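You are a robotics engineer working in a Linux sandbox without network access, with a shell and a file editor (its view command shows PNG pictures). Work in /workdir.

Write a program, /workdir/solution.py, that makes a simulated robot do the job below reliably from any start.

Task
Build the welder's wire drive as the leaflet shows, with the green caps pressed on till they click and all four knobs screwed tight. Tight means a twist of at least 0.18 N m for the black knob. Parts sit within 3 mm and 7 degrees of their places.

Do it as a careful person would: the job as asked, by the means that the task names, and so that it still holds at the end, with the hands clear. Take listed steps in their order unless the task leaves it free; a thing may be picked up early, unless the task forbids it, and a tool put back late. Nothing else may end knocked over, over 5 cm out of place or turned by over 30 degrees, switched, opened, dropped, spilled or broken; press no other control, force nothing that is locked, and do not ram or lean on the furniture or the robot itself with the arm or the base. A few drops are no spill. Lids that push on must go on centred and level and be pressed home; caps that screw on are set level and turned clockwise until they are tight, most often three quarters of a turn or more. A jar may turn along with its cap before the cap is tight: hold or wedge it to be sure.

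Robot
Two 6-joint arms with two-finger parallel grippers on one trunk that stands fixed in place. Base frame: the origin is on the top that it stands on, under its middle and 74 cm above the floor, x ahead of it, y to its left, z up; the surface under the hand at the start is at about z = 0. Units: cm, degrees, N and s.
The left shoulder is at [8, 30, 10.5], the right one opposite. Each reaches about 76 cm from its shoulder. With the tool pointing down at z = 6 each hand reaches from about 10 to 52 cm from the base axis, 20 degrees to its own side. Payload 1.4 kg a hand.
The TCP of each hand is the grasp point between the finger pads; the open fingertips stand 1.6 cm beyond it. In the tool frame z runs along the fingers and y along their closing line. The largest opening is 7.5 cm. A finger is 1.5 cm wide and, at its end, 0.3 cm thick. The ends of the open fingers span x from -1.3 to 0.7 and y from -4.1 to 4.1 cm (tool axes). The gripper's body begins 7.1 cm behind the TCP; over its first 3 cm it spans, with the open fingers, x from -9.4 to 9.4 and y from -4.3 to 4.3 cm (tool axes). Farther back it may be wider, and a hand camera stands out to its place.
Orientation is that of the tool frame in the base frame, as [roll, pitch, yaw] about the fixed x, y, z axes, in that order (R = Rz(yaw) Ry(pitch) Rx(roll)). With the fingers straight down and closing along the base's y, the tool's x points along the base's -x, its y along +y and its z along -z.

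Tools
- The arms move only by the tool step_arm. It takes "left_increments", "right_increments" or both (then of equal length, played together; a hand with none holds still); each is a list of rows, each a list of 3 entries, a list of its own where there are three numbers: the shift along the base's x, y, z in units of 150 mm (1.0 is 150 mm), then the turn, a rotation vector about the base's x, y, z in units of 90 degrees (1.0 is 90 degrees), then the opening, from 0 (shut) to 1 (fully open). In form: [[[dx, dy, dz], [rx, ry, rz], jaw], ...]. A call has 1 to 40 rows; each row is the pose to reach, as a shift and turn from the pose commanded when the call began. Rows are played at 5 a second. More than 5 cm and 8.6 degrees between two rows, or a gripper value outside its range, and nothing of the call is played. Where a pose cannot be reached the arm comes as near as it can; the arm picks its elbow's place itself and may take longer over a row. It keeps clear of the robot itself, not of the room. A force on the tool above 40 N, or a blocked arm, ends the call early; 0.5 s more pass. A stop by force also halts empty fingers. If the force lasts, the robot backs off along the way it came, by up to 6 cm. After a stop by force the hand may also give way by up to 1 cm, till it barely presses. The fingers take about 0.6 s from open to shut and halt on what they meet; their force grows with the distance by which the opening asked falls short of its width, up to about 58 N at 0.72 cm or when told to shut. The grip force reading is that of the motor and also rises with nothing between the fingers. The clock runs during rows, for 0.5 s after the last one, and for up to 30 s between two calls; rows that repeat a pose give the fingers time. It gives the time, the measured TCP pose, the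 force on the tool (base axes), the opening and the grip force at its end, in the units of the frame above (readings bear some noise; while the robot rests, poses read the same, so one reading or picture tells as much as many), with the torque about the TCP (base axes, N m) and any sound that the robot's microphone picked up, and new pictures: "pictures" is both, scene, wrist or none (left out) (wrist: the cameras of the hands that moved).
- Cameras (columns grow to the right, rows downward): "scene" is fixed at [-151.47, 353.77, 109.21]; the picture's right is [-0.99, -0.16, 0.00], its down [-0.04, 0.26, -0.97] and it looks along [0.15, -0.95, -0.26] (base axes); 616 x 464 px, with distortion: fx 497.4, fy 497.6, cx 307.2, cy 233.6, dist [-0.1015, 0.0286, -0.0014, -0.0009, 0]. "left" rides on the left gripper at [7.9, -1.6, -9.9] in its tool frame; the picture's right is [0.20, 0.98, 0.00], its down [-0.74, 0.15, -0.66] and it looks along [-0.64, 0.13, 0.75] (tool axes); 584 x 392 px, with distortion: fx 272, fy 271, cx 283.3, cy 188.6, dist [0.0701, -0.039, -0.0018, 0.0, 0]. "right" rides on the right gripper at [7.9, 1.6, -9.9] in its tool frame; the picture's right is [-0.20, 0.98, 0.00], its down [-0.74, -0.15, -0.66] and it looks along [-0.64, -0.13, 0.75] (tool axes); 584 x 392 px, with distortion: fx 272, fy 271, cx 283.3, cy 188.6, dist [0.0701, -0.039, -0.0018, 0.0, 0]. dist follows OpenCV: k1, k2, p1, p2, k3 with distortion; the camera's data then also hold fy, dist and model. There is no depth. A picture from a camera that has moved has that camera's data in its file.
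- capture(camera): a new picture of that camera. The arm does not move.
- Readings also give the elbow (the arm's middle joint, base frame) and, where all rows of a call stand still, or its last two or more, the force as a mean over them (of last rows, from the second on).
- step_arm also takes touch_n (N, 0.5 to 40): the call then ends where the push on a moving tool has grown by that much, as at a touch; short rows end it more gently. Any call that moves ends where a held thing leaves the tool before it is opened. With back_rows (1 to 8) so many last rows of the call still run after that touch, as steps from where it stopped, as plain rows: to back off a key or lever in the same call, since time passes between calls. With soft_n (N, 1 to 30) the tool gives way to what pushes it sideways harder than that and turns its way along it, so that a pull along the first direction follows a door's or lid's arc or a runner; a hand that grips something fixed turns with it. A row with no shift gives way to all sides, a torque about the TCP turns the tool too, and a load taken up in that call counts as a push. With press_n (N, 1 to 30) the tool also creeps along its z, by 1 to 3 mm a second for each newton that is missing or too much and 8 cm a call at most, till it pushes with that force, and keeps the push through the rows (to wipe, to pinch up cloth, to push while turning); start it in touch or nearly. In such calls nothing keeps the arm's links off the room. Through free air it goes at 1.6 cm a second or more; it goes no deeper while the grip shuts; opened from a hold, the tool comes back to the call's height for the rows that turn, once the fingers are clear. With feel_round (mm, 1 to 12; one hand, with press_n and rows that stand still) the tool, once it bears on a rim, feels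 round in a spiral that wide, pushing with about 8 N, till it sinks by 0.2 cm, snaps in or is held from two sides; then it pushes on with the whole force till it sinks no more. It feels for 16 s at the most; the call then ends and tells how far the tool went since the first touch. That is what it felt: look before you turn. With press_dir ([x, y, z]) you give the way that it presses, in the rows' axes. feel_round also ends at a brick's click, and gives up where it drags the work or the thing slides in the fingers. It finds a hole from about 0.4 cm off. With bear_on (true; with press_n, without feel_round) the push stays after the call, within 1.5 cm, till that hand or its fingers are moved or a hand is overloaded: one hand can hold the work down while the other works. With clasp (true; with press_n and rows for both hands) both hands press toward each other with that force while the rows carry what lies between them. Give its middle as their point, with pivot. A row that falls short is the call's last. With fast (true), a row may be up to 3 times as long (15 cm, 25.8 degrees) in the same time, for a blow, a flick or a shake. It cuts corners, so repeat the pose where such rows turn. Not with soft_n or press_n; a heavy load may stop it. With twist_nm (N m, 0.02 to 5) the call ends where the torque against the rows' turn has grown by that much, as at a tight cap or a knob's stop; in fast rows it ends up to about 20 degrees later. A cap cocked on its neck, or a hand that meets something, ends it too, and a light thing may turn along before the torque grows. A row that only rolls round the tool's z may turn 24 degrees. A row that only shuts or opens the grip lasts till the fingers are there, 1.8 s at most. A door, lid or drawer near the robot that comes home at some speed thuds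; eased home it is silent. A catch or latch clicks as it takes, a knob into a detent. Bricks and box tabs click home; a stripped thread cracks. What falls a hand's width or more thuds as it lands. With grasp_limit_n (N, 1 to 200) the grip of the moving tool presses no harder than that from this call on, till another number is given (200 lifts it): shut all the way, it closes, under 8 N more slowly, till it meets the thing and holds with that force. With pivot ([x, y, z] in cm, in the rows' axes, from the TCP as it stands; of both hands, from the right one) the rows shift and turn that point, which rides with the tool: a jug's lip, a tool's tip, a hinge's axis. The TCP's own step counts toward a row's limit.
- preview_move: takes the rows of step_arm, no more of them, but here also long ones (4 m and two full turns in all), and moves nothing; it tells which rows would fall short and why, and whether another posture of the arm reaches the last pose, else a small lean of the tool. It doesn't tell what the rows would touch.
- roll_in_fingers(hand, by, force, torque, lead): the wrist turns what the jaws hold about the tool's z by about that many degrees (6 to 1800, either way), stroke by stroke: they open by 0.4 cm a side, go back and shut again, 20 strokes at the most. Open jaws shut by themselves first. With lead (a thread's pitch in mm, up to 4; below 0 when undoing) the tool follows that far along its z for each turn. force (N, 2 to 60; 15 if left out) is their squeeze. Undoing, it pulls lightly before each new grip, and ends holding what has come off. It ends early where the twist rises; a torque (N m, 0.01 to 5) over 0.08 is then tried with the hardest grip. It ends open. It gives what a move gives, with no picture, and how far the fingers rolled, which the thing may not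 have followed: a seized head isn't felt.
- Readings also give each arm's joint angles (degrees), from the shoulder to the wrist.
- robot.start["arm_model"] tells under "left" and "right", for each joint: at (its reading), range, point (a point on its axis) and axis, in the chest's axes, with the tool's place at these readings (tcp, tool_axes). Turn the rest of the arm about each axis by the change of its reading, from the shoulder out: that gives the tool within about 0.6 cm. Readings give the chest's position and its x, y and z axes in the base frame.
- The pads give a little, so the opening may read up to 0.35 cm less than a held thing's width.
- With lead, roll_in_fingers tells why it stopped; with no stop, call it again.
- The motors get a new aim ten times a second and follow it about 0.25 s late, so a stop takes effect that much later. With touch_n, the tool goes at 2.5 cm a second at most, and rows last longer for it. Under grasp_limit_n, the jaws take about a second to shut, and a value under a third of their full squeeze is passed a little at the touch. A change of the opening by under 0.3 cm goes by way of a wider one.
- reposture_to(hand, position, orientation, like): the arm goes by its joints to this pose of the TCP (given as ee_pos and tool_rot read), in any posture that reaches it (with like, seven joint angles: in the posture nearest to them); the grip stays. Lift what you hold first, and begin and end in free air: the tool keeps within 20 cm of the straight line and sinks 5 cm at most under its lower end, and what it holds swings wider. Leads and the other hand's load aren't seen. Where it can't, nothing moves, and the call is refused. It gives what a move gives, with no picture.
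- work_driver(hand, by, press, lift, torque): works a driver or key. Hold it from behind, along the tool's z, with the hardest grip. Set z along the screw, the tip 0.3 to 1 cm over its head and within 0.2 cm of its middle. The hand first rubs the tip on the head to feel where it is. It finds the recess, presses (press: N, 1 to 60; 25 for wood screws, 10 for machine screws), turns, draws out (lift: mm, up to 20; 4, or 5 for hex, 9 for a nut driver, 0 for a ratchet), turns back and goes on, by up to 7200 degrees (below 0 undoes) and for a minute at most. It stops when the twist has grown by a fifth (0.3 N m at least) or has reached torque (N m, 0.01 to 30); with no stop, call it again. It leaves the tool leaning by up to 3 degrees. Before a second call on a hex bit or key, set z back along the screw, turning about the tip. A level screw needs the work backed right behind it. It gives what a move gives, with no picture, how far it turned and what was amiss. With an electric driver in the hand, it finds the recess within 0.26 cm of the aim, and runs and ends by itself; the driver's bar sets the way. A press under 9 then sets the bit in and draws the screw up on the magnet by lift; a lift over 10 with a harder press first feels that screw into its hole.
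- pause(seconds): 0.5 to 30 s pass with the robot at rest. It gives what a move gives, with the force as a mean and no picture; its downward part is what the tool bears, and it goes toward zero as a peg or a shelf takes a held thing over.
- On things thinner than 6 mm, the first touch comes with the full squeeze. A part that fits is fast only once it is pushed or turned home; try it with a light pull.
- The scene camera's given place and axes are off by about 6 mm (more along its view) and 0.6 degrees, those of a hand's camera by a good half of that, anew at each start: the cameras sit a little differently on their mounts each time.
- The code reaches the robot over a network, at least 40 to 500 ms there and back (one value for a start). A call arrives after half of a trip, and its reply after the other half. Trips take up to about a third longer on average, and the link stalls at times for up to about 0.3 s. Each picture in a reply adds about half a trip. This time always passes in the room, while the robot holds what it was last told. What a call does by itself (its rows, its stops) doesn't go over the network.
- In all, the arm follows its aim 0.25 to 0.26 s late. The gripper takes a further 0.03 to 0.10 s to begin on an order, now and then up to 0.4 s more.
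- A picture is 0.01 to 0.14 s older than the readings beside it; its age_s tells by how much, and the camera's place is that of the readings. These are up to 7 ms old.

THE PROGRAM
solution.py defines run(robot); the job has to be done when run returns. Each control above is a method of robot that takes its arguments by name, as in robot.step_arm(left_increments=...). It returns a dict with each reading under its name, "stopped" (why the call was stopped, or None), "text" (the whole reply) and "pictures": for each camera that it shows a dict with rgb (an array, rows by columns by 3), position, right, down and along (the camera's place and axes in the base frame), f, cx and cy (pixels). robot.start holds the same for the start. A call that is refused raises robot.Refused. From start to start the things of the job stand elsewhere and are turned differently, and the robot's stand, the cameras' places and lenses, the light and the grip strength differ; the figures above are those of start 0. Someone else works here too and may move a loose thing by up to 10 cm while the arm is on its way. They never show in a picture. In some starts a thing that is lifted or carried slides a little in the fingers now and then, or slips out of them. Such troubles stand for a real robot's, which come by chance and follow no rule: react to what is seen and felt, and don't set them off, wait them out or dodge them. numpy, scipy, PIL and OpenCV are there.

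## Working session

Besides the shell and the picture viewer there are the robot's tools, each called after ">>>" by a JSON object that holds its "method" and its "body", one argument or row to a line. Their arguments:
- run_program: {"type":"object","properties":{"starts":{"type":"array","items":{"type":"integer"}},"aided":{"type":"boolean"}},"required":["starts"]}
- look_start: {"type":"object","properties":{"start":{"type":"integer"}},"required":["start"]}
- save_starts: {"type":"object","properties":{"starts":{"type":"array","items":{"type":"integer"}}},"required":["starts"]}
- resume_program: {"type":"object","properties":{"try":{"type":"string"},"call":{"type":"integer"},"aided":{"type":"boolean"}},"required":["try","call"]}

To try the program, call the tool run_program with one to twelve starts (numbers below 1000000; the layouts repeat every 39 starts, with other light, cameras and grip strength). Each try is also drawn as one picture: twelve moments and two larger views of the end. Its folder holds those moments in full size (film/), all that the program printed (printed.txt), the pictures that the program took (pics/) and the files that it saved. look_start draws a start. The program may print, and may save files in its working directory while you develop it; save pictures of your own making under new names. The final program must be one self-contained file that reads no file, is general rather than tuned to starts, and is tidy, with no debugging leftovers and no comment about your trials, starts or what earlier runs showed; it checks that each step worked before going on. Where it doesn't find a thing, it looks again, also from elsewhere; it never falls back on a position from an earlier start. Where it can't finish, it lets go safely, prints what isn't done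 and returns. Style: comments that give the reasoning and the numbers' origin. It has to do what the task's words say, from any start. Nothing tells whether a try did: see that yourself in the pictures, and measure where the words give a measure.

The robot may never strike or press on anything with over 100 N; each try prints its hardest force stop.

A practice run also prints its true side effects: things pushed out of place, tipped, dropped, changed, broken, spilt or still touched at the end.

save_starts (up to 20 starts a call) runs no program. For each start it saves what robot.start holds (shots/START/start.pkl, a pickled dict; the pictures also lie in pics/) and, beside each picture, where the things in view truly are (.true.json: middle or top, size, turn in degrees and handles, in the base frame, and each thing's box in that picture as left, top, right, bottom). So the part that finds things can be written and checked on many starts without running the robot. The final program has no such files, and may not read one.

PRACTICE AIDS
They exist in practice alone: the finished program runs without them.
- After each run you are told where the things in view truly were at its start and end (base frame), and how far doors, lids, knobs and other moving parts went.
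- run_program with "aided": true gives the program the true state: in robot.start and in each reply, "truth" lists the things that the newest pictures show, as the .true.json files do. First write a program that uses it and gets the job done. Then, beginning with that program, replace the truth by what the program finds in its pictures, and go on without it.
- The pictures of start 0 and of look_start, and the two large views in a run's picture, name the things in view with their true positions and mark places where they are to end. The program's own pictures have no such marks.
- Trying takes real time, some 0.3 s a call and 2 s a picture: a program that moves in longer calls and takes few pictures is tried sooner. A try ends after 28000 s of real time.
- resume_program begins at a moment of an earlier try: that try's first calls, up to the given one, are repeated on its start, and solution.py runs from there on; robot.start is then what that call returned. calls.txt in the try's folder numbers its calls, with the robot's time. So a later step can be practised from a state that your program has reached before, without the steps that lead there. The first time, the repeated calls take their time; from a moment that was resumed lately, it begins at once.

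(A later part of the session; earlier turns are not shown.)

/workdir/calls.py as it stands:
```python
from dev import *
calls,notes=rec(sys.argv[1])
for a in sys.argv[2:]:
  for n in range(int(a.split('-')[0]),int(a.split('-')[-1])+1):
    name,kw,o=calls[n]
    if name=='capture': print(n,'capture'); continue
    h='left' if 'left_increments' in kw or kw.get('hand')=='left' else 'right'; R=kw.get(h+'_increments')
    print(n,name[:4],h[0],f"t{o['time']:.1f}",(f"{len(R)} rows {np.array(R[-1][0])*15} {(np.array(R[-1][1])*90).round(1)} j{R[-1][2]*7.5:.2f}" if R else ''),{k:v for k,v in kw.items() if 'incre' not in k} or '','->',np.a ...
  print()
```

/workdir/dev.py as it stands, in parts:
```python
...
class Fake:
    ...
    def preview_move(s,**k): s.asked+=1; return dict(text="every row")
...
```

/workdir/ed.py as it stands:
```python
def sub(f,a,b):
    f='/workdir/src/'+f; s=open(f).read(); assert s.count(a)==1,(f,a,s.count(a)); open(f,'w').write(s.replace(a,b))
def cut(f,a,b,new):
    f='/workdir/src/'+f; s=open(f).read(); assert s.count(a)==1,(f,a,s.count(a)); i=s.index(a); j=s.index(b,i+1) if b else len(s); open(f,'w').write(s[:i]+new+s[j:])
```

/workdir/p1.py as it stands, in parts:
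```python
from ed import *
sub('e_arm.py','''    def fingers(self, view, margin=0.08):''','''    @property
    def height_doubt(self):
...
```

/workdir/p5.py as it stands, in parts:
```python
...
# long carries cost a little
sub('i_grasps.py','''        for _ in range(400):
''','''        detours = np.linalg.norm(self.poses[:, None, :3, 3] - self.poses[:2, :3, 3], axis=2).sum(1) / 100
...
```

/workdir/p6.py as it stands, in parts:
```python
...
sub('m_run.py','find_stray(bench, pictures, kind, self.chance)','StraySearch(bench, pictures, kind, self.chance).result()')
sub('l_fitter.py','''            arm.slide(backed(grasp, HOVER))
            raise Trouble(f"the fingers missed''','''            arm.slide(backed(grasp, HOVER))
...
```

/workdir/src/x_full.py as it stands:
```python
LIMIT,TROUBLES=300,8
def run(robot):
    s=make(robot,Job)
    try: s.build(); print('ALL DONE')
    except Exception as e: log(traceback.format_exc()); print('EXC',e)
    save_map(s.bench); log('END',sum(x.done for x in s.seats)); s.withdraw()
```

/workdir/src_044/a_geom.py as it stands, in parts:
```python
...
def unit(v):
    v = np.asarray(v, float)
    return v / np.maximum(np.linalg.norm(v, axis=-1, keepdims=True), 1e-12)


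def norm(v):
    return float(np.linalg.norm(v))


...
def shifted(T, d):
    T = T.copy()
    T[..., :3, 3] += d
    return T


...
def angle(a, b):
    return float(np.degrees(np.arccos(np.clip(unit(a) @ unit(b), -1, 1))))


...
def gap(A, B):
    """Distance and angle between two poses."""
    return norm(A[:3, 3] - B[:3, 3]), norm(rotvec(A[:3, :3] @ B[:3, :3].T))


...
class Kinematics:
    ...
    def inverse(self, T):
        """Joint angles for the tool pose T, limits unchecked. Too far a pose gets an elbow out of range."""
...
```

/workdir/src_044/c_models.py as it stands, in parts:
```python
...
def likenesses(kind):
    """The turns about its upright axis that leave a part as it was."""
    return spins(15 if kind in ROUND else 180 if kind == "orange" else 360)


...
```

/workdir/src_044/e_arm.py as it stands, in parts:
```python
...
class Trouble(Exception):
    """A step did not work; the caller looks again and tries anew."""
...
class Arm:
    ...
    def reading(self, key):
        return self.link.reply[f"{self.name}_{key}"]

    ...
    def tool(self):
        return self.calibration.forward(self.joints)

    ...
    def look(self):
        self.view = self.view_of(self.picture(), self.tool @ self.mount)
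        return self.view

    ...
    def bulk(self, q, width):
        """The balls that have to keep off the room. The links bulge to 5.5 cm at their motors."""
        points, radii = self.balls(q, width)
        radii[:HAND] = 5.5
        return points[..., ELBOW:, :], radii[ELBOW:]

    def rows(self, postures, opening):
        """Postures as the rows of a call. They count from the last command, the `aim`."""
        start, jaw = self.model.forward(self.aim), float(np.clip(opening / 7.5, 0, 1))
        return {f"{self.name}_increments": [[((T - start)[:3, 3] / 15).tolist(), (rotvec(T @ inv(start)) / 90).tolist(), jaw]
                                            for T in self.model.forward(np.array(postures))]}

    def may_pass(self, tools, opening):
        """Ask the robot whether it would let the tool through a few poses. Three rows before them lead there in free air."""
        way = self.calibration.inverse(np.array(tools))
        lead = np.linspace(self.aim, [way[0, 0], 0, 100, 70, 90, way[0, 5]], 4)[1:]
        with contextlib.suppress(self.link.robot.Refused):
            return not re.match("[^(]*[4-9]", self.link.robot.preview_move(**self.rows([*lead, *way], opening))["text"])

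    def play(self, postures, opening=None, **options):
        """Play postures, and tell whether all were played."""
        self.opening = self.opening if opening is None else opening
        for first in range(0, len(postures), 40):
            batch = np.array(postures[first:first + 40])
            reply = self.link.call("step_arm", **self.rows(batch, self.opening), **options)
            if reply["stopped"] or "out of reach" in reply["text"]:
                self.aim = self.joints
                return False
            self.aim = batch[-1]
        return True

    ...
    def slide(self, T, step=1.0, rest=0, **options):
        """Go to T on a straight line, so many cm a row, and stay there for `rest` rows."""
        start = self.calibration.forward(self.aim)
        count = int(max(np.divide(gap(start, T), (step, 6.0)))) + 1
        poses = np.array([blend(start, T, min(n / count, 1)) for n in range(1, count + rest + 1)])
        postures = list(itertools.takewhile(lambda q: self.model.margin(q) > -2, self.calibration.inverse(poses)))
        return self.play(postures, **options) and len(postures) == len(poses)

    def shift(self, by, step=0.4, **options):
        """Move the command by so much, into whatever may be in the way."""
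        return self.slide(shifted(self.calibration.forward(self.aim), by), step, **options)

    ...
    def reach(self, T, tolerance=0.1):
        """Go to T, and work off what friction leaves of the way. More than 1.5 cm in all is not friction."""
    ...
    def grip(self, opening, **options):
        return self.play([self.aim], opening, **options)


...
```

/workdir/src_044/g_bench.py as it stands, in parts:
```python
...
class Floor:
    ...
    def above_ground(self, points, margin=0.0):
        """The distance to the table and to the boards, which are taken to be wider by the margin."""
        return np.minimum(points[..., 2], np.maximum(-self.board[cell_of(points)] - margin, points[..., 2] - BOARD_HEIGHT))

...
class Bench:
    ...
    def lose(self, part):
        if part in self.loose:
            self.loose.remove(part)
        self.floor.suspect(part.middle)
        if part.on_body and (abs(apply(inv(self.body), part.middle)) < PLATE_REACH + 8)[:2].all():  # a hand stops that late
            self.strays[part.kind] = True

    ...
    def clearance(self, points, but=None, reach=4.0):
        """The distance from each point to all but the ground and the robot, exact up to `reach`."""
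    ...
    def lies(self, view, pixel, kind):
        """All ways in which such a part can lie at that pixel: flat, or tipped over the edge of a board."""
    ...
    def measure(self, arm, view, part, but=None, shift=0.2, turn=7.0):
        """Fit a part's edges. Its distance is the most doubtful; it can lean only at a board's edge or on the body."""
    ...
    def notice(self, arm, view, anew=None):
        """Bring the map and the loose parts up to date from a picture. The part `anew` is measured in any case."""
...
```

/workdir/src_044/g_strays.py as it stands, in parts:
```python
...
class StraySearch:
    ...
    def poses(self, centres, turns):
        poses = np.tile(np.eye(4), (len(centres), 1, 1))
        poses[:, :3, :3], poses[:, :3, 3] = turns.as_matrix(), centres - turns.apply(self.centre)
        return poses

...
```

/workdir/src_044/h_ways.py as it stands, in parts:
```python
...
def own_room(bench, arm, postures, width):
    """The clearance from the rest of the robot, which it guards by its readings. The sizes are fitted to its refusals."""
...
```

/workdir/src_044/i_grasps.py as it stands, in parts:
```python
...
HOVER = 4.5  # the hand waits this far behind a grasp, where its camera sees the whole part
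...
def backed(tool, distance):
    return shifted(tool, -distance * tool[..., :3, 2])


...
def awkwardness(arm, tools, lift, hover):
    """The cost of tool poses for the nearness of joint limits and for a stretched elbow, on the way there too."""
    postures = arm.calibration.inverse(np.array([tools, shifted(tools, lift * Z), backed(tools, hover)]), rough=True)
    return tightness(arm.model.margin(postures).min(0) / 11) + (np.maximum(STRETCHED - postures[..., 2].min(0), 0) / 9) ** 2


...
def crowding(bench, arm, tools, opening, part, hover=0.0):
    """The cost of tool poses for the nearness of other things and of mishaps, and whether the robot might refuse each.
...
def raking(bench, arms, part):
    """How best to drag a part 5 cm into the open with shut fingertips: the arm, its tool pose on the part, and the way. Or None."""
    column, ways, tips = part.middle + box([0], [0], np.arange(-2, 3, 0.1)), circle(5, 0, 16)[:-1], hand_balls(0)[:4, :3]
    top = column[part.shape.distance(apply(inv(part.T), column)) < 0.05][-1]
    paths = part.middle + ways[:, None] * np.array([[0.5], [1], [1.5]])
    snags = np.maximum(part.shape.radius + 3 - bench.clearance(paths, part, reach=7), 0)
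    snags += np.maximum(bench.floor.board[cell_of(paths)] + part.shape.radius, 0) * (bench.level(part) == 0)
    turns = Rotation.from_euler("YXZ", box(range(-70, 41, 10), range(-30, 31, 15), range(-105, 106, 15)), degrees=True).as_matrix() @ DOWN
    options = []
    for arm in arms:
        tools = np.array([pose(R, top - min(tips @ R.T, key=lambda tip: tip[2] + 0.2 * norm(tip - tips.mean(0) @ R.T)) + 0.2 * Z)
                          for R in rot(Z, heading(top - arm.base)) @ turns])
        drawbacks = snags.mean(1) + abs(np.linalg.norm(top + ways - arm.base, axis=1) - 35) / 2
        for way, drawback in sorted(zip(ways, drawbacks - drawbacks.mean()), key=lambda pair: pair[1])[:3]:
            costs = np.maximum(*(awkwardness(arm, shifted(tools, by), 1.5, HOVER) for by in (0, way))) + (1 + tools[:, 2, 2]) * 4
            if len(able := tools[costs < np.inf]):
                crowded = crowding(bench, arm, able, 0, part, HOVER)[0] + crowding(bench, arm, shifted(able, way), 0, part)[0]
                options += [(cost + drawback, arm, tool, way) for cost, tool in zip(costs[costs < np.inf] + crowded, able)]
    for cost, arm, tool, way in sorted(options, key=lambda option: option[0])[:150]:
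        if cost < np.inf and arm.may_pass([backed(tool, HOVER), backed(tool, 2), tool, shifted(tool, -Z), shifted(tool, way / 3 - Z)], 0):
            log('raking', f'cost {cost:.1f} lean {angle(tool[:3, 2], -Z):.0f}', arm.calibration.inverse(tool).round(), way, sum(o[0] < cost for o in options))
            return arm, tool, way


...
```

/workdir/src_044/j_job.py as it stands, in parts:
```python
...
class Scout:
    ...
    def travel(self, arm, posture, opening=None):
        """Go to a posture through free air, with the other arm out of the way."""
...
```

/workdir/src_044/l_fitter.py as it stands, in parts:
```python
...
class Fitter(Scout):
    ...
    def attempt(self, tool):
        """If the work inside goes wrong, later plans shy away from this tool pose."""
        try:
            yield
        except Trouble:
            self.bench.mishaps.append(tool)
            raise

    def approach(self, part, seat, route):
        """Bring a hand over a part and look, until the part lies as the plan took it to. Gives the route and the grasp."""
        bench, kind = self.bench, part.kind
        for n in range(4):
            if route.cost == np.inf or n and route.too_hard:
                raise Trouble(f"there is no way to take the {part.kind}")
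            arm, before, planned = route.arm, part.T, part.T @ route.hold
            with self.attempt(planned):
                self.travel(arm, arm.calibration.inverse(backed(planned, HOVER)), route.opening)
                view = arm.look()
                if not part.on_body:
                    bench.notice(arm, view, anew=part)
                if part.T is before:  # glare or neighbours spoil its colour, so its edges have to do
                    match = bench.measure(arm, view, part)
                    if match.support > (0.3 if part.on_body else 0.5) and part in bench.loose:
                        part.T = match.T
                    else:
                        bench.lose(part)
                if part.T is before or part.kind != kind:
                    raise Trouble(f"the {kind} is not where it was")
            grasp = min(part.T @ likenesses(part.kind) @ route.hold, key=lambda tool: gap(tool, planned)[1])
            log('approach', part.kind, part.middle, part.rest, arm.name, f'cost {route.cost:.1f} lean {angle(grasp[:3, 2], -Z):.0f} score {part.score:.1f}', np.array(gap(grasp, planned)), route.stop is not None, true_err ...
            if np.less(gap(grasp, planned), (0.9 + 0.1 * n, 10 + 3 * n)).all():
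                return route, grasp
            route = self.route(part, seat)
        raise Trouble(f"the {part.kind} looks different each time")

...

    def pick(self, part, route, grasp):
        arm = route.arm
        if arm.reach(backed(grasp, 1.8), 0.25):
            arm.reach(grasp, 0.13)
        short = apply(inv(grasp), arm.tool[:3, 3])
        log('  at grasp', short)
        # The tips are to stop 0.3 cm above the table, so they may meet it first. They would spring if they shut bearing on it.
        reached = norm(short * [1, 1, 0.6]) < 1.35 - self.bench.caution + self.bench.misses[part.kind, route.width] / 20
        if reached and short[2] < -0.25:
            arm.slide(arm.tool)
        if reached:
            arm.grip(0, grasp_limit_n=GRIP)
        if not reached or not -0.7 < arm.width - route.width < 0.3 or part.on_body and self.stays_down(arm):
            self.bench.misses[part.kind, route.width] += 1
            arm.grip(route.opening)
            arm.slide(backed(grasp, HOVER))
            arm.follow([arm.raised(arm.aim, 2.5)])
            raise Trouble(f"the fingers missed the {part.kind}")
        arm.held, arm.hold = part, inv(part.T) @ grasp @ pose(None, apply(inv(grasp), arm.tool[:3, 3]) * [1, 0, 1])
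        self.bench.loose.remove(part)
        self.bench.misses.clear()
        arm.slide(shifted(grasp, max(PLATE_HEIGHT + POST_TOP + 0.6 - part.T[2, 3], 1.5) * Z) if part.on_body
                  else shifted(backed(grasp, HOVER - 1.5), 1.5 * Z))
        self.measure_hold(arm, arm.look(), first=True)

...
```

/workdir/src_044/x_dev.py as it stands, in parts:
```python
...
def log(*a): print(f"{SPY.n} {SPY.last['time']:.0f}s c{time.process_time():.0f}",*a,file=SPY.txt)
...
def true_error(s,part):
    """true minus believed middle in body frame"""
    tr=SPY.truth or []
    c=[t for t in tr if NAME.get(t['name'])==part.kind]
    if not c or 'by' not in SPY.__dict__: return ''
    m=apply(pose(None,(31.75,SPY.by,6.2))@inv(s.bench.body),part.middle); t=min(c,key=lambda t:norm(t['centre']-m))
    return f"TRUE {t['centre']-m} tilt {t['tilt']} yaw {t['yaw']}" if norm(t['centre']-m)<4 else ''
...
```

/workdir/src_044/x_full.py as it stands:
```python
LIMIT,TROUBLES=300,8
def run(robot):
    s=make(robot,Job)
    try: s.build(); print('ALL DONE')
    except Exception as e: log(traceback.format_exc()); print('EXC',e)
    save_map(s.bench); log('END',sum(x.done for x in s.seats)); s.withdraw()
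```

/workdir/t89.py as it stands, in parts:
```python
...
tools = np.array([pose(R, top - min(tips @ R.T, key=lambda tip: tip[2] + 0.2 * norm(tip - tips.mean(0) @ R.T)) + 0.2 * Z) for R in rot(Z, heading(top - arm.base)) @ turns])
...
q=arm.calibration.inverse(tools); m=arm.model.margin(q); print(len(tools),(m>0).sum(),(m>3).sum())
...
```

```bash
cd /workdir && cat >> t89.py <<'E'
print('---')
c=crowding(bench,arm,tools[ok],0,part,HOVER)[0]; c0=crowding(bench,arm,tools[ok],0,part,2)[0]
for i in [i for i in np.argsort(-own) if c0[i]<np.inf][:25]:
    T=tools[ok][i]; print(q[ok][i].round(),m[ok][i].round(1),own[i].round(2),T[:3,2],'awk',awkwardness(arm,T[None],1.5,HOVER),c[i].round(1),c0[i].round(1), own_room(bench,arm,arm.calibration.inverse(np.array([backed(T,4.5),backed(T,2),shifted(T,-Z)])),0))
for i in np.argsort(-own)[:14]:
    points, radii = arm.bulk(q[ok][i][None], 0); room = bench.clearance(points, part, reach=7) - bench.caution * (radii + np.minimum(0.3 * radii, 0.35)); sunk=(1.3 * radii - bench.floor.above_ground(points, margin=0.5)) * (1 + radii)
    print(room.min().round(1),points[0,room.argmin()],radii[room.argmin()],sunk.max().round(1),points[0,sunk.argmax()],radii[sunk.argmax()])
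print(bench.body[:3,3])
E
python t89.py | sed -n '/---/,$p'
```

```text
---
[ -45.   -2.  141.   75.   83. -102.] 13.4 0.36 [-0.39  0.53 -0.75] awk [2.65] 8.7 8.7 [2.22 0.84 0.76]
[-42. -13. 145.  72.  85. -97.] 15.5 0.24 [-0.34  0.4  -0.85] awk [1.85] 6.7 6.8 [2.14 0.73 0.55]
[-42. -11. 144.  71.  85. -87.] 17.2 0.22 [-0.34  0.4  -0.85] awk [1.48] 8.2 8.2 [2.04 0.66 0.55]
[-37. -22. 148.  70.  88. -80.] 18.4 0.05 [-0.28  0.25 -0.93] awk [1.26] 6.8 6.8 [1.94 0.51 0.22]
[ -56.   -3.  141.   74.   80. -100.] 13.8 -0.0 [-0.23  0.6  -0.77] awk [2.49] 7.0 7.0 [1.69 0.41 0.27]
[-38. -20. 147.  68.  88. -71.] 19.9 -0.02 [-0.28  0.25 -0.93] awk [1.06] 7.7 7.7 [1.81 0.4  0.22]
[ -53.  -18.  145.   74.   81. -106.] 12.0 -0.03 [-0.18  0.47 -0.87] awk [2.46] 6.5 6.5 [1.75 0.41 0.11]
[-33. -21. 148.  66. 113.  51.] 21.6 -0.04 [-0.47 -0.18 -0.87] awk [1.02] 7.8 7.8 [1.63 0.69 0.18]
[ -56.   -5.  141.   76.   80. -110.] 7.5 -0.05 [-0.23  0.6  -0.77] awk [3.43] 6.5 6.5 [1.75 0.41 0.14]
[-40. -18. 147.  67.  89. -63.] 21.2 -0.07 [-0.28  0.25 -0.93] awk [0.92] 7.9 7.9 [1.71 0.31 0.19]
[-44.  -9. 144.  69.  86. -79.] 18.5 -0.1 [-0.34  0.4  -0.85] awk [1.25] 11.5 11.5 [1.76 0.34 0.27]
[-20. -23. 150.  66. 116.  47.] 21.5 -0.16 [-0.41 -0.32 -0.85] awk [1.08] 9.2 9.2 [ 0.88  0.4  -0.2 ]
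[-49. -28. 148.  71.  83. -91.] 16.6 -0.16 [-0.12  0.32 -0.94] awk [1.6] 6.7 6.7 [ 1.61  0.25 -0.26]
[ -67.   22.  132.   79.   76. -100.] 8.7 -0.17 [-0.14  0.86 -0.49] awk [inf] 9.4 9.4 [1.37 0.21 0.27]
[-50. -25. 147.  70.  83. -82.] 18.4 -0.18 [-0.12  0.32 -0.94] awk [1.28] 6.7 6.7 [ 1.51  0.19 -0.01]
[-41. -14. 145.  66. 111.  50.] 21.9 -0.2 [-0.52 -0.04 -0.85] awk [0.95] 7.4 7.9 [2.26 0.48 0.05]
[ -68.   20.  133.   81.   77. -111.] 7.4 -0.21 [-0.14  0.86 -0.49] awk [inf] 9.3 9.3 [1.43 0.21 0.02]
[-34. -23. 148.  68. 114.  59.] 20.3 -0.21 [-0.47 -0.18 -0.87] awk [1.21] 7.3 7.3 [ 1.42  0.59 -0.26]
[-35. -24. 148.  71.  87. -88.] 16.8 -0.21 [-0.28  0.25 -0.93] awk [1.53] 6.9 7.1 [ 2.21  0.82 -0.27]
[-54. -15. 144.  72.  82. -97.] 15.7 -0.21 [-0.18  0.47 -0.87] awk [1.83] 6.8 6.8 [ 1.57  0.22 -0.03]
[-57.  -1. 140.  73.  81. -91.] 15.4 -0.22 [-0.23  0.6  -0.77] awk [1.93] 7.7 7.8 [1.48 0.18 0.12]
[-54. -13. 144.  71.  82. -87.] 17.3 -0.23 [-0.18  0.47 -0.87] awk [1.47] 7.2 7.2 [1.47 0.15 0.01]
[-43. -16. 146.  67. 112.  59.] 20.6 -0.27 [-0.52 -0.04 -0.85] awk [1.1] 7.1 7.3 [2.34 0.53 0.05]
[-67.  10. 136.  76.  77. -99.] 11.6 -0.29 [-0.11  0.77 -0.63] awk [4.07] 12.9 13.0 [ 1.25  0.07 -0.  ]
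[-46.  -6. 143.  67. 109.  53.] 20.6 -0.31 [-0.57  0.1  -0.81] awk [1.04] 9.9 8.9 [2.17 0.41 0.06]
-5.2 [ 31.35 -43.28   6.74] 5.5 6.8 [ 31.35 -43.28   6.74] 5.5
-6.3 [ 32.31 -39.36   6.97] 5.5 1.2 [ 32.31 -39.36   6.97] 5.5
-7.3 [ 32.98 -37.53   3.93] 5.5 21.0 [ 32.98 -37.53   3.93] 5.5
-8.2 [ 32.95 -34.47   2.36] 5.5 31.2 [ 32.95 -34.47   2.36] 5.5
-5.9 [ 32.38 -40.62   5.38] 5.5 11.5 [ 32.38 -40.62   5.38] 5.5
-4.6 [ 31.05 -42.23   8.66] 5.5 -1.1 [ 14.2  -37.56   1.16] 0.15
-6.2 [ 32.85 -36.86   5.08] 5.5 13.5 [ 32.85 -36.86   5.08] 5.5
-5.9 [ 32.71 -35.59   6.07] 5.5 7.0 [ 32.71 -35.59   6.07] 5.5
-6.0 [ 31.98 -38.19   8.36] 5.5 -1.1 [ 14.5  -36.91   1.16] 0.15
-8.2 [ 32.9  -34.05   3.05] 5.5 26.7 [ 32.9  -34.05   3.05] 5.5
-6.0 [ 31.49 -43.73   5.95] 5.5 9.4 [ 31.49 -43.73   5.95] 5.5
-3.6 [ 30.28 -38.71  11.84] 5.5 -1.2 [ 14.58 -36.97   1.2 ] 0.15
-4.1 [ 29.58 -46.12   7.83] 5.5 1.5 [ 29.58 -46.12   7.83] 5.5
-4.0 [ 30.62 -40.83  10.4 ] 5.5 -1.2 [ 14.56 -36.94   1.21] 0.15
[ 35.08 -35.61   6.2 ]
```

```bash
cd /workdir && python - <<'E'
from ed import *
sub('e_arm.py','''        """Ask the robot whether it would let the tool through a few poses. Three rows before them lead there in free air."""
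''','''        """Ask the robot whether it would let the tool through a few poses. Three rows before them lead there in free air."""
        if not self.held and abs(self.width - opening) > 0.3:  # it answers for the fingers as they stand
            self.grip(opening)
''')
sub('i_grasps.py','range(-30, 31, 15), range(-105, 106, 15)','range(-40, 41, 10), range(-120, 121, 15)')
sub('i_grasps.py','shifted(tool, way / 3 - Z)], 0)','shifted(tool, way / 3 - Z)], 0.1)')
E
sed -i 's/^LIMIT,TROUBLES=.*/LIMIT,TROUBLES=330,8/' src/x_full.py; ./mk.sh src/x_full.py; cat src/x_dev.py | head -80
```

```text
import pickle, time, os, traceback
NAME={'white drive gear':'gear','brass pinion':'pinion','grooved steel roller':'steel','black pressure roller':'roller','green axle cap':'cap','black knob':'knob','blue pressure arm':'arm','red tensioner':'tensioner','yellow wire guide':'yellow','orange middle guide':'orange'}
np.set_printoptions(precision=2,suppress=True,linewidth=200)
cv2.setNumThreads(1)
class Spy:
    """records calls, pictures and truth"""
    def __init__(s,robot):
        s.r=robot; s.start=robot.start; s.Refused=robot.Refused; s.f=open('rec.pkl','wb'); s.txt=open('log.txt','w',buffering=1); s.n=0; s.last=robot.start; s.truth=robot.start.get('truth'); s.npic=0
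        pickle.dump(('start',{},robot.start),s.f)
    def __getattr__(s,name):
        def call(**kw):
            o=getattr(s.r,name)(**kw)
            if name=='preview_move': s.asked=s.__dict__.get('asked',0)+1; return o
            s.n+=1; s.truth=o.get('truth') or s.truth
            for t in o.get('truth') or []:
                if t['name']=='wire drive body': s.by=t['centre'][1]
            if name!='capture': s.last=o
            else: s.npic+=1
            c=dict(o); c['pictures']={h:{**p,'rgb':cv2.imencode('.png',p['rgb'],[cv2.IMWRITE_PNG_COMPRESSION,1])[1]} for h,p in (o.get('pictures') or {}).items()}
            pickle.dump((name,kw,c),s.f); s.f.flush()
            extra=[l for l in o['text'].split('\n') if not l.startswith(('left_','right_','head pan','time','chest','left joints','right joints','stops so far','stopped in row'))]
            if name!='capture' and (extra or o['stopped']): log('   >>',o['stopped'],'|',' | '.join(extra))
            return o
        return call
    def pace(s):
        s.t0=s.__dict__.get('t0',time.time())
        if s.last['time']-s.r.start['time']>LIMIT or open('log.txt').read().count('TROUBLE')>TROUBLES: raise RuntimeError('dev limit')
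    def note(s,tag,data): pickle.dump(('note',tag,data),s.f)
def log(*a): print(f"{SPY.n} {SPY.last['time']:.0f}s c{time.process_time():.0f}",*a,file=SPY.txt)
def spy(robot):
    global SPY
    SPY=Spy(robot); old=Bench.notice
    def notice(self,arm,view,*a,**k):
        r=old(self,arm,view,*a,**k)
        SPY.note('notice',dict(n=SPY.n,h=arm.name,camera=view.camera,mount=arm.mount,w=arm.width,body=self.body,stands=[x.calibration.stand for x in self.arms],loose=[(p.kind,p.T,p.distance,p.score) for p in self.loose],built=[(p.kind,p.T) for p in self.built]))
        return r
    Bench.notice=notice
    return SPY
def save_map(bench,name='map.png'):
    f=bench.floor; im=np.zeros((*f.bare.shape,3),'uint8'); im[f.bare]=(70,110,70); im[f.board>0]=(80,140,180); im[f.blocked>0]=(90,90,90); im[f.tall>0]=(60,60,140); im[f.beyond>0]=(30,30,60); im[f.leaflet>0]=(160,60,160)
    for sh,T in bench.things(): im[cells_round(apply(T,sh.corners))]=(255,255,255)
    cv2.imwrite(name,im[70:][::-1,::-1])
def true_error(s,part):
    """true minus believed middle in body frame"""
    tr=SPY.truth or []
    c=[t for t in tr if NAME.get(t['name'])==part.kind]
    if not c or 'by' not in SPY.__dict__: return ''
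    m=apply(pose(None,(31.75,SPY.by,6.2))@inv(s.bench.body),part.middle); t=min(c,key=lambda t:norm(t['centre']-m))
    return f"TRUE {t['centre']-m} tilt {t['tilt']} yaw {t['yaw']}" if norm(t['centre']-m)<4 else ''
def save_state(s):
    b=s.bench; parts=b.loose+b.built; SPY.pace()
    if any(a.held for a in b.arms): return
    d=dict(body=b.body,floor=b.floor.__dict__,parts=[p.__dict__ for p in parts],nloose=len(b.loose),seats=[(parts.index(x.part) if x.part else None,x.done,x.T) for x in s.seats],used=[a.name for a in s.arms],by=SPY.__dict__.get('by'),mishaps=b.mishaps,n=SPY.n,clicks=s.link.clicks,
           arms=[dict(casts=a.casts,mount=a.mount,state=a.calibration.state,sightings=a.calibration.sightings,aim=a.aim,opening=a.opening) for a in b.arms],start={k:v for k,v in SPY.first.items()})
    d['start']['pictures']={h:d['start']['pictures'][h] for h in ('left','right')}
    import gzip; pickle.dump(d,gzip.open(f"state_{SPY.last['time']:.1f}.pkl",'wb',1)); log('STATE',SPY.last['time'],'call',SPY.n+SPY.__dict__.get('asked',0))
def restore(s,d):
    b=s.bench; b.body=d['body']; b.floor.__dict__.update(d['floor']); parts=[Part('gear',None) for p in d['parts']]; b.mishaps=d['mishaps']; s.link.clicks=d.get('clicks',0)
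    for p,x in zip(parts,d['parts']): p.__dict__.update(x)
    b.loose,b.built=parts[:d['nloose']],parts[d['nloose']:]
    for x,(n,done,T) in zip(s.seats,d['seats']): x.part,x.done,x.T=None if n is None else parts[n],done,T
    for a,x in zip(b.arms,d['arms']): a.mount,a.aim,a.opening=x['mount'],x['aim'],x['opening']; a.calibration.sightings=x['sightings']; a.casts=x.get('casts',a.casts); a.calibration.adopt(x['state'])
    s.arms=[a for n in d['used'] for a in b.arms if a.name==n]
def make(robot,cls):
    """a new job, or one restored from the saved state that fits the resumed moment"""
    import glob,gzip
    r=spy(robot); SPY.first=robot.start
    if robot.start['time']<1: return cls(r)
    now=robot.start; F=glob.glob(f"../*_{os.getcwd().split('_')[-1]}/state_*.pkl"); d=pickle.load(gzip.open(min(F,key=lambda f:(round(abs(float(f.split('_')[-1][:-4])+.05-now['time']),1),-os.path.getmtime(f))))); r.start=SPY.first=d['start']; s=cls(r); s.link.reply=now; SPY.note('first',d['start'])
    if d['by'] is not None: SPY.by=d['by']
    restore(s,d); return s
```

>>> {"method": "resume_program", "body": {
  "try": "040_start167",
  "call": 527
}}

```text
start 167: the program ran to its end; ended at 1123 s after 898 calls; force stops 0; side effects: none; picture: runs/044_start167/film.png
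truly, at the start (base frame, cm): white drive gear middle [30.3, 7.0, 0.6], turned 93.0 degrees; grooved steel roller middle [38.4, -14.6, 1.5], turned 119.0 degrees; blue pressure arm middle [39.2, 3.8, 2.2], turned 79.0 degrees; red tensioner middle [23.4, 4.8, 1.0], turned -5.0 degrees; blue pressure arm middle [47.6, -51.2, 2.6], turned -173.0 degrees; brass pinion middle [24.1, -4.6, 2.1], turned 87.0 degrees; black knob middle [52.2, -2.1, 0.9], turned -42.0 degrees; black knob middle [41.9, -61.5, 1.8], turned -52.0 degrees; wire drive body middle [33.5, -35.0, 4.9], turned -90.0 degrees; contact tip box middle [53.5, 20.0, 1.4], turned -90.0 degrees; orange spatter blanket middle [24.5, 38.9, 2.3], its own corners [[22.6, 40.0, 0.1], [19.7, 25.6, 2.7], [24.0, 37.9, 6.7], [31.9, 54.5, 0.6]], 24% lying open; leaflet middle [62.5, -35.0, 13.3], turned -90.0 degrees; drive parts board middle [34.5, -10.0, 0.5], turned -90.0 degrees; gas nozzle box middle [61.5, 20.0, 1.8], turned -90.0 degrees; blanket weight middle [32.4, 58.5, 2.3], turned -90.0 degrees; drive roller box middle [69.5, 20.0, 1.6], turned -90.0 degrees
truly, at the end (base frame, cm): brass pinion middle [26.8, -35.0, 7.4], turned -16.0 degrees; wire drive body middle [33.5, -35.0, 4.9], turned -90.0 degrees; leaflet middle [62.5, -35.0, 13.3], turned -90.0 degrees; orange spatter blanket middle [24.5, 38.9, 2.3], its own corners [[22.6, 40.0, 0.1], [19.7, 25.6, 2.7], [24.0, 37.9, 6.7], [31.9, 54.5, 0.6]], 24% lying open; drive parts board middle [34.5, -10.0, 0.5], turned -90.0 degrees
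EXC dev limit
```

```bash
cd /workdir && grep -v "stroke\|twist\|down \|  body\|STATE" runs/044_start167/log.txt | cut -c1-220 | head -60
```

```text
0 674s c1 SURVEY ['right'] [] 5 0
100 801s c22 TROUBLE there is no way to take the cap
213 944s c45 raking cost 8.0 lean 31 [-42. -13. 145.  72.  85. -97.] [ 3.54 -3.54  0.  ] 33
215 953s c45 rake cap [ 14.21 -37.18   0.64] [-0.16 -0.02 -0.01] True 
216 955s c45    >> None | right hand out of reach, approached as far as the arm can: row 4 (row 4: the arm would meet the robot's body; short by 0.5 cm and 0.0 degrees)
339 1109s c68 raking cost 13.3 lean 48 [-45.   8. 138.  72. 113.  69.] [-0. -5.  0.] 2
341 1116s c69 rake cap [ 14.02 -37.31   0.65] [0. 0. 0.] False 
341 1116s c69 TROUBLE the cap is not where it was
341 1116s c69 Traceback (most recent call last):
  File "solution.py", line 2574, in run
    try: s.build(); print('ALL DONE')
         ~~~~~~~^^
  File "solution.py", line 2469, in build
    save_state(self)
    ~~~~~~~~~~^^^^^^
  File "solution.py", line 2550, in save_state
    b=s.bench; parts=b.loose+b.built; SPY.pace()
                                      ~~~~~~~~^^
  File "solution.py", line 2526, in pace
    if s.last['time']-s.r.start['time']>LIMIT or open('log.txt').read().count('TROUBLE')>TROUBLES: raise RuntimeError('dev limit')
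                                                                                                   ^^^^^^^^^^^^^^^^^^^^^^^^^^^^^^^
RuntimeError: dev limit

341 1116s c69 END 15
```

```bash
cd /workdir && python calls.py 044_start167 212-220 | cut -c1-260; RAW=1 python see.py 044_start167 215 341
```

```text
212 capture
213 step r t943.6 1 rows [0. 0. 0.] [-0. -0.  0.] j0.10  -> [ 14.86 -37.11  11.64] [167.9  10.4 100.8] w 0.0 24.8 F [0.5, 0.3, 0.0] [-0.05, 0.03, 0.0] 
214 step r t952.6 30 rows [-2.79 -2.96 -5.71] [ 14.5   0.7 132.5] j0.10  -> [ 11.87 -40.08   6.09] [ 156.6    6.9 -128.2] w 0.0 24.8 F [-0.5, 1.3, -1.1] [-0.05, 0.03, -0.01] 
215 capture
216 step r t954.7 5 rows [-1.56  1.87 -3.16] [ 0.1 -0.1  0. ] j0.10  -> [ 10.54 -38.49   3.38] [ 156.5    7.2 -128. ] w 0.0 24.1 F [-0.2, -2.0, -0.1] [0.01, 0.0, 0.06] 
217 step r t956.3 5 rows [ 1.06 -1.47  4.01] [-0.1  0.1 -0. ] j0.10  -> [ 11.81 -39.8    7.16] [ 157.     7.4 -128.4] w 0.0 24.6 F [-0.6, 0.6, -1.3] [-0.04, -0.05, 0.0] 
218 capture
219 step r t958.2 1 rows [0. 0. 0.] [-0. -0.  0.] j3.10  -> [ 11.8  -39.77   7.21] [ 157.     7.2 -128.5] w 3.1 0.0 F [-0.3, -0.7, -1.1] [0.01, -0.06, -0.02] 
220 step r t959.3 1 rows [0. 0. 0.] [-0. -0.  0.] j2.40  -> [ 11.8  -39.84   7.24] [ 157.     7.3 -128.6] w 2.4 0.1 F [0.5, 0.7, 0.5] [-0.04, 0.0, 0.0] 
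```

View /workdir/pics/m.png

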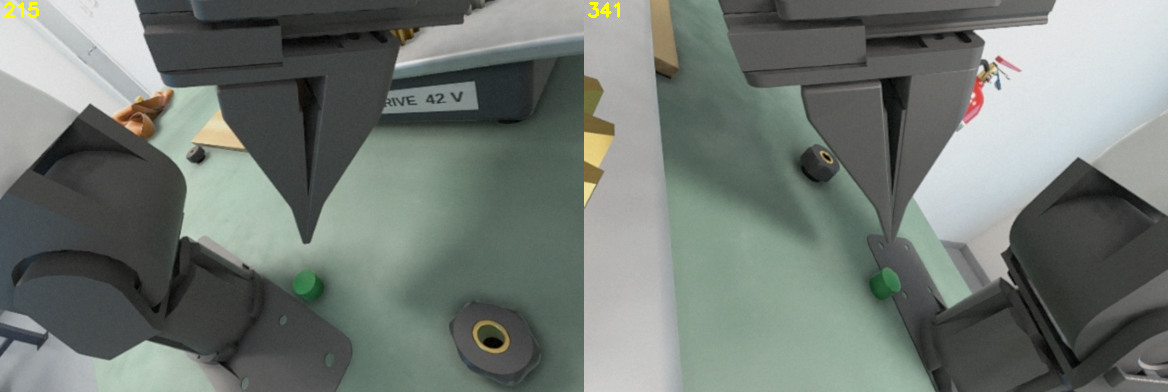

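```bash
cd /workdir && python - <<'E'
from ed import *
cut('e_arm.py','    def may_pass(','    def play(','''    def may_pass(self, tools, opening):
        """Ask the robot whether it would let the tool through a few poses. Three rows before them lead there in free air."""
        def passes():
            with contextlib.suppress(self.link.robot.Refused):
                return not re.match("[^(]*[4-9]", self.link.robot.preview_move(**self.rows([*lead, *way], opening))["text"])

        way = self.calibration.inverse(np.array(tools))
        lead = np.linspace(self.aim, [way[0, 0], 0, 100, 70, 90, way[0, 5]], 4)[1:]
        answer = passes()
        # It answers for the fingers as they stand, so they are set first where that might change the answer.
        if self.held or (opening - self.width if answer else self.width - opening) < 0.3:
            return answer
        return self.grip(opening) and passes()

''')
cut('l_fitter.py','    def approach(','    def pick(','''    def look_closely(self, arm, part, tool, opening):
        """Bring a hand to just behind this pose, and measure anew how a loose part lies."""
        bench, kind, before = self.bench, part.kind, part.T
        with self.attempt(tool):
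            self.travel(arm, arm.calibration.inverse(backed(tool, HOVER)), opening)
            view = arm.look()
            if not part.on_body:
                bench.notice(arm, view, anew=part)
            if part.T is before:  # glare or neighbours spoil its colour, so its edges have to do
                match = bench.measure(arm, view, part)
                if match.support > (0.3 if part.on_body else 0.5) and part in bench.loose:
                    part.T = match.T
                else:
                    bench.lose(part)
            if part.T is before or part.kind != kind:
                raise Trouble(f"the {kind} is not where it was")

    def approach(self, part, seat, route):
        """Look at a part until it lies as the plan took it to. Gives the route and the grasp."""
        for n in range(4):
            if route.cost == np.inf or n and route.too_hard:
                raise Trouble(f"there is no way to take the {part.kind}")
            planned = part.T @ route.hold
            self.look_closely(route.arm, part, planned, route.opening)
            grasp = min(part.T @ likenesses(part.kind) @ route.hold, key=lambda tool: gap(tool, planned)[1])
            log('approach', part.kind, part.middle, part.rest, route.arm.name, f'cost {route.cost:.1f} lean {angle(grasp[:3, 2], -Z):.0f} score {part.score:.1f}', np.array(gap(grasp, planned)), route.stop is not None, true_error(self, part))
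            if np.less(gap(grasp, planned), (0.9 + 0.1 * n, 10 + 3 * n)).all():
                return route, grasp
            route = self.route(part, seat)
        raise Trouble(f"the {part.kind} looks different each time")

    def rake(self, part, arm, tool, way):
        """Drag a part that is hard to take, with the shut fingertips bearing on it with about 5 N."""
        before = part.middle
        self.look_closely(arm, part, tool, 0.1)
        log('rake', part.kind, before, part.middle - before, true_error(self, part))
        if norm(part.middle - before) > 2:
            raise Trouble(f"the {part.kind} is not where it was")
        for outward in np.arange(0, 0.8, 0.15):  # where the robot keeps the hand off its own foot, the part's rim has to do
            over = shifted(tool, part.middle - before + outward * unit(way) + 0.7 * Z)
            if arm.reach(over, 0.2) and arm.shift(-(1.2 + arm.height_doubt) * Z):
                log('  on it', outward, arm.tool[:3, 3] - over[:3, 3], arm.reading('wrist_force'))
                arm.shift(way)
                log('  raked', arm.tool[:3, 3] - over[:3, 3], arm.reading('wrist_force'))
                part.T = shifted(part.T, way)
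                break
        else:
            self.bench.mishaps.append(tool)
        arm.slide(shifted(backed(arm.tool, HOVER - 1), Z))
        self.bench.lose(part)
        self.bench.notice(arm, arm.look())

''')
E
sed -i 's/^LIMIT,TROUBLES=.*/LIMIT,TROUBLES=300,8/' src/x_full.py; ./mk.sh src/x_full.py; cat src/g_bench.py | sed -n 95,269p
```

```text
class Bench:
    def __init__(self, arms):
        self.arms, self.floor = arms, Floor()
        self.body, self.loose, self.built = None, [], []
        self.mishaps = []  # tool poses at which something went wrong
        self.misses = collections.Counter()  # how often each (kind, width) of pinch has missed since the last one held
        self.strays = {}  # the kinds that were lost over the body, and whether it has yet to be searched for them
        self.flat = set(DISCS)  # only a fall can leave these kinds standing on their rims
        self.caution = 1.0  # the share of the usual margins that is kept; it sinks while no plan is found

    def things(self, but=None):
        """The (shape, pose) of all known things."""
        body = [] if self.body is None else [(BODY, self.body), (HOUSING, self.body)]
        return body + [(part.shape, part.T) for part in self.loose + self.built if part is not but]

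    def lose(self, part):
        if part in self.loose:
            self.loose.remove(part)
        self.floor.suspect(part.middle)
        if part.on_body and (abs(apply(inv(self.body), part.middle)) < PLATE_REACH + 8)[:2].all():  # a hand stops that late
            self.strays[part.kind] = True

    def blockers(self, arm, view, but=None):
        return arm.blockers(view) + [(shape, T, -0.05) for shape, T in self.things(but)] + [(self.floor, np.eye(4), 0.2)]

    def digest(self):
        # The robot's room reaches as far as its hands stand at the start, and as wide as they are when rolled.
        home = np.vstack([apply(arm.calibration.stand, arm.model.base + box((-35, 44), (-12, 12), [0])) for arm in self.arms])
        explained = cells_round(apply(self.body, SURROUND))
        for part in self.loose:
            explained |= cells_round(part.middle + circle(part.shape.radius + 0.8, 0))
        self.floor.digest(cells_round(home), explained, cells_round(apply(self.body, box((15, 60), (-30, 30), [0]))))

    def clearance(self, points, but=None, reach=4.0):
        """The distance from each point to all but the ground and the robot, exact up to `reach`."""
        flat = points.reshape(-1, 3)
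        clear = self.floor.from_obstacles(flat)
        low, high = flat.min(0), flat.max(0)
        for shape, T in self.things(but):
            middle = apply(T, shape.middle)
            if norm(np.clip(middle, low, high) - middle) < shape.radius + reach:
                local = apply(inv(T), flat)
                near = (abs(local - shape.middle) < shape.corners.max(0) - shape.middle + reach).all(1)
                clear[near] = np.minimum(clear[near], shape.distance(local[near]))
        return clear.reshape(points.shape[:-1])

    def ground(self, view, pixel, height):
        """Where a pixel's ray meets something `height` above a board or the table."""
        return view.at_height(pixel, self.floor.height(view.at_height(pixel, BOARD_HEIGHT / 2 + height)) + height)

    def lies(self, view, pixel, kind):
        """All ways in which such a part can lie at that pixel: flat, or tipped over the edge of a board."""
        shape = SHAPES[kind]
        for rest in rests(kind)[:1 if kind in self.flat else None]:
            height = apply(rest, shape.middle)[2]
            point = self.ground(view, pixel, height)
            stands = [pose(None, point - height * Z)]
            if abs(self.floor.board[cell_of(point)]) < 1.5:  # the map is no surer than that of a board's edge
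                stands = [pose(None, view.at_height(pixel, level + height) - height * Z) for level in (0, BOARD_HEIGHT)]
            if abs(self.floor.board[cell_of(point)] + shape.radius / 2) < shape.radius / 2 + 0.8:
                around = circle(1.5, 0, 8)[:-1]
                edge = unit(np.cross(self.floor.board[cell_of(point + around)] @ around, Z))
                for tip in [rot(edge, min(42 / shape.radius, 28))] + [rot(edge, 38)] * (kind not in ROUND):
                    stands.append(pose(tip, view.at_height(pixel, height + 0.5) - height * tip[:, 2]))
            step = 360 if kind in ROUND and abs(rest[2, 2]) > 0.9 else 15
            for stand in stands:
                yield from stand @ spins(step, 180 if kind == "orange" and abs(rest[2, 2]) > 0.9 else 360) @ rest

    def measure(self, arm, view, part, but=None, shift=0.2, turn=7.0):
        """Fit a part's edges. Its distance is the most doubtful; it can lean only at a board's edge or on the body."""
        uneven = abs(self.floor.board[cell_of(part.middle)]) < part.shape.radius + 0.8 or part.on_body
        lean = turn if uneven else 1.0
        spin = 10 * part.T[:3, 2] * (part.kind == "knob")
        depth = max(0.3, 1.3 * arm.height_doubt) * unit(part.middle - view.eye)
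        spread = np.c_[spread_of(shift, (lean, lean, turn)), np.r_[depth, 0, 0, 0], np.r_[0, 0, 0, spin]]
        return view.fit(part.shape, part.T, spread, self.blockers(arm, view, but or part))

    def level(self, part):
        """The height of the ground under a part. At a board's edge, only the part's own height can tell."""
        bottom = apply(part.T, part.shape.corners)[:, 2].min()
        at_edge = abs(self.floor.board[cell_of(part.middle)]) < 1
        return BOARD_HEIGHT * (bottom > BOARD_HEIGHT / 2) if at_edge else self.floor.height(part.middle)

    def settle(self, arm, view, part):
        """A part's size gives its distance, to 0.2 cm from 17 cm away; so does the ground, if it lies flat. Weigh the two."""
        rest, middle = rests(part.kind)[part.rest], part.middle
        up, ray = part.T[:3, :3] @ rest[2, :3], middle - view.eye
        above = middle[2] - apply(rest, part.shape.middle)[2] - self.level(part)
        by_size = 0.2 * norm(ray) * ray[2] / 17 ** 2
        if angle(up, Z) < 6 and abs(above) < 0.5 + 3 * arm.height_doubt:
            share = by_size ** 2 / (by_size ** 2 + arm.height_doubt ** 2)
            part.T = shifted(turned(part.T, swing(up, Z), middle), -share * above * ray / ray[2])

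    def identify(self, arm, blob, kinds, known):
        """The part that best explains a blob, or None. Silhouettes make a short list; edges decide."""
        view, best = blob.view, []
        guesses = [(*blob.overlap(kind, T), kind, T) for kind in kinds for T in self.lies(view, blob.pixel, kind)]
        guesses.sort(key=lambda guess: -guess[0])
        for score, pixel, kind, T in itertools.takewhile(lambda guess: guess[0] > max(0.55, guesses[0][0] - 0.15), guesses):
            part = Part(kind, T, score=score)
            rivals = [other for other in best if (other.kind, other.rest) == (kind, part.rest) and abs(other.T - T)[2, 3] < 0.8]
            apart = 0 if kind in ROUND and abs(T[2, 2]) > 0.8 else 25
            if len(rivals) < 2 + 2 * (kind in ("orange", "yellow", "knob")) and all(gap(other.T, T)[1] > apart for other in rivals):
                part.T = shifted(T, view.at_height(pixel, part.middle[2]) - part.middle)
                best.append(part)
        best += [Part(known.kind, T) for T in either_way_up(known.kind, known.T)] if known else []
        for part in best:
            match = self.measure(arm, view, part, known)
            part.T, part.distance = match.T, norm(part.middle - view.eye)
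            part.score = blob.odds(part, match)
            if known and part.resembles(known):  # earlier pictures count too, far ones less
                part.score += known.lead * min(part.distance / known.distance, 1) ** 2 * (part.score > -2)
            self.settle(arm, view, part)
        found = max((part for part in best if part.score > 0), key=lambda part: part.score, default=None)
        if found:
            found.lead = min([6, found.score] + [found.score - part.score for part in best if not part.resembles(found)])
        return found

    def notice(self, arm, view, anew=None):
        """Bring the map and the loose parts up to date from a picture. The part `anew` is measured in any case."""
        hidden = view.silhouette(*arm.fingers(view)[:2])
        for part in self.built + [arm.held] * bool(arm.held):
            hidden |= view.silhouette(part.shape, part.T)
        seen = view.colours(grown(hidden, 5))
        body = grown(view.silhouette(BODY, self.body) | view.silhouette(HOUSING, self.body), 3)
        on_table, light = np.where(body & (seen == GREY), HIDDEN, seen), lightness(view, seen)
        self.floor.enter(view, on_table)
        self.digest()
        taken, doubtful = np.zeros((2, *hidden.shape), bool)

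        def confirm(family, own):
            """Forget known parts whose place is bare, and pass over those that have been seen better before."""
            for part in [part for part in self.loose if part.kind in family[1] and not part.on_body]:
                area, distance = view.silhouette(part.shape, part.T), norm(part.middle - view.eye)
                shown = view.shows(apply(part.T, part.shape.corners), [(BULK, self.body, 0)]).mean()
                if shown < 0.8 or np.mean(seen[area] != HIDDEN) < 0.7:
                    continue
                if distance < 1.3 * part.distance + 15 and own[grown(area, 3)].mean() < 0.08:
                    self.lose(part)
                elif distance > 0.8 * part.distance and own[area].mean() > 0.45 and part is not anew:
                    taken[grown(area, 2)] = True

        def discover(family, own, thinnest):
            """Find out what the blobs of this mask are."""
            for pixel, half in thick_points(own):
                bare = np.mean(on_table[painted(view.size, [pixel + circle(2 * half + 6, 0)[:, :2]]) & ~own] <= WOOD)
                point = self.ground(view, pixel, 0.8)
                if view.at(taken, pixel, True) or bare < 0.25 or norm(point - view.eye) > 52 or not thinnest < half / view.scale(point) < 3.3:
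                    continue
                known = min((part for part in self.loose if part.kind in family[1]
                             and norm(np.cross(part.middle - point, view.rays(pixel))) < part.shape.radius + 0.7),
                            key=lambda part: norm(part.middle - point), default=None)
                # Grey parts are round, and may touch other grey things in the picture.
                blob = Blob(view, on_table, own, pixel, half * (1.5 if GREY in family[0] else 9), point)
                kinds = [kind for kind in likely_kinds(view, light, family[1], pixel, half)
                         if sum(part.kind == kind for part in self.built) < KIT[kind]]
                found = self.identify(arm, blob, kinds, known)
                if found and all(norm(found.middle - part.middle) > 1.5 for part in self.built):
                    area = grown(view.silhouette(found.shape, found.T), 2)
                    taken[area], doubtful[area] = True, found.kind in BLACK and found.score < 6 + (known.lead if known else 0)
                    if known is None:
                        self.loose.append(found)
                    elif found.distance < 1.2 * known.distance or known is anew or norm(found.middle - known.middle) > 1.5:
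                        vars(known).update(vars(found), failures=known.failures)

        for family in FAMILIES:
            mask = family_mask(on_table, family) & ~taken
            confirm(family, mask)
            discover(family, mask, 0.35)
        # Black parts stand out from the leaflet only by being darker, and their undersides mirror the mat.
        black = np.isin(on_table, (GREY, YELLOW, BRASS)) & (light < 0.8) | (on_table <= WOOD) & (light < 0.36)
        taken[doubtful] = False
        discover(FAMILY["knob"], family_mask(np.where(black, GREY, MAT), FAMILY["knob"]) & ~taken, 0.65)
        self.digest()
```

>>> {"method": "resume_program", "body": {
  "try": "040_start167",
  "call": 527
}}

```text
start 167: the program ran to its end; ended at 983 s after 1591 calls; force stops 0; side effects: none; picture: runs/045_start167/film.png
truly, at the start (base frame, cm): white drive gear middle [30.3, 7.0, 0.6], turned 93.0 degrees; grooved steel roller middle [38.4, -14.6, 1.5], turned 119.0 degrees; blue pressure arm middle [39.2, 3.8, 2.2], turned 79.0 degrees; red tensioner middle [23.4, 4.8, 1.0], turned -5.0 degrees; blue pressure arm middle [47.6, -51.2, 2.6], turned -173.0 degrees; brass pinion middle [24.1, -4.6, 2.1], turned 87.0 degrees; black knob middle [52.2, -2.1, 0.9], turned -42.0 degrees; black knob middle [41.9, -61.5, 1.8], turned -52.0 degrees; wire drive body middle [33.5, -35.0, 4.9], turned -90.0 degrees; contact tip box middle [53.5, 20.0, 1.4], turned -90.0 degrees; orange spatter blanket middle [24.5, 38.9, 2.3], its own corners [[22.6, 40.0, 0.1], [19.7, 25.6, 2.7], [24.0, 37.9, 6.7], [31.9, 54.5, 0.6]], 24% lying open; leaflet middle [62.5, -35.0, 13.3], turned -90.0 degrees; drive parts board middle [34.5, -10.0, 0.5], turned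 -90.0 degrees; gas nozzle box middle [61.5, 20.0, 1.8], turned -90.0 degrees; blanket weight middle [32.4, 58.5, 2.3], turned -90.0 degrees; drive roller box middle [69.5, 20.0, 1.6], turned -90.0 degrees
truly, at the end (base frame, cm): brass pinion middle [26.8, -35.0, 7.4], turned -16.0 degrees; wire drive body middle [33.5, -35.0, 4.9], turned -90.0 degrees; leaflet middle [62.5, -35.0, 13.3], turned -90.0 degrees; orange spatter blanket middle [24.5, 38.9, 2.3], its own corners [[22.6, 40.0, 0.1], [19.7, 25.6, 2.7], [24.0, 37.9, 6.7], [31.9, 54.5, 0.6]], 24% lying open; drive parts board middle [34.5, -10.0, 0.5], turned -90.0 degrees
truly, parts that move: brown carton left bottom flap turns from 90 (shut) to 0 (open) degrees: 0 at the start, 0 to 0 on the way, 0 at the end; brown carton front bottom flap turns from 90 (shut) to 0 (open) degrees: 0 at the start, 0 to 0 on the way, 0 at the end
EXC dev limit
```

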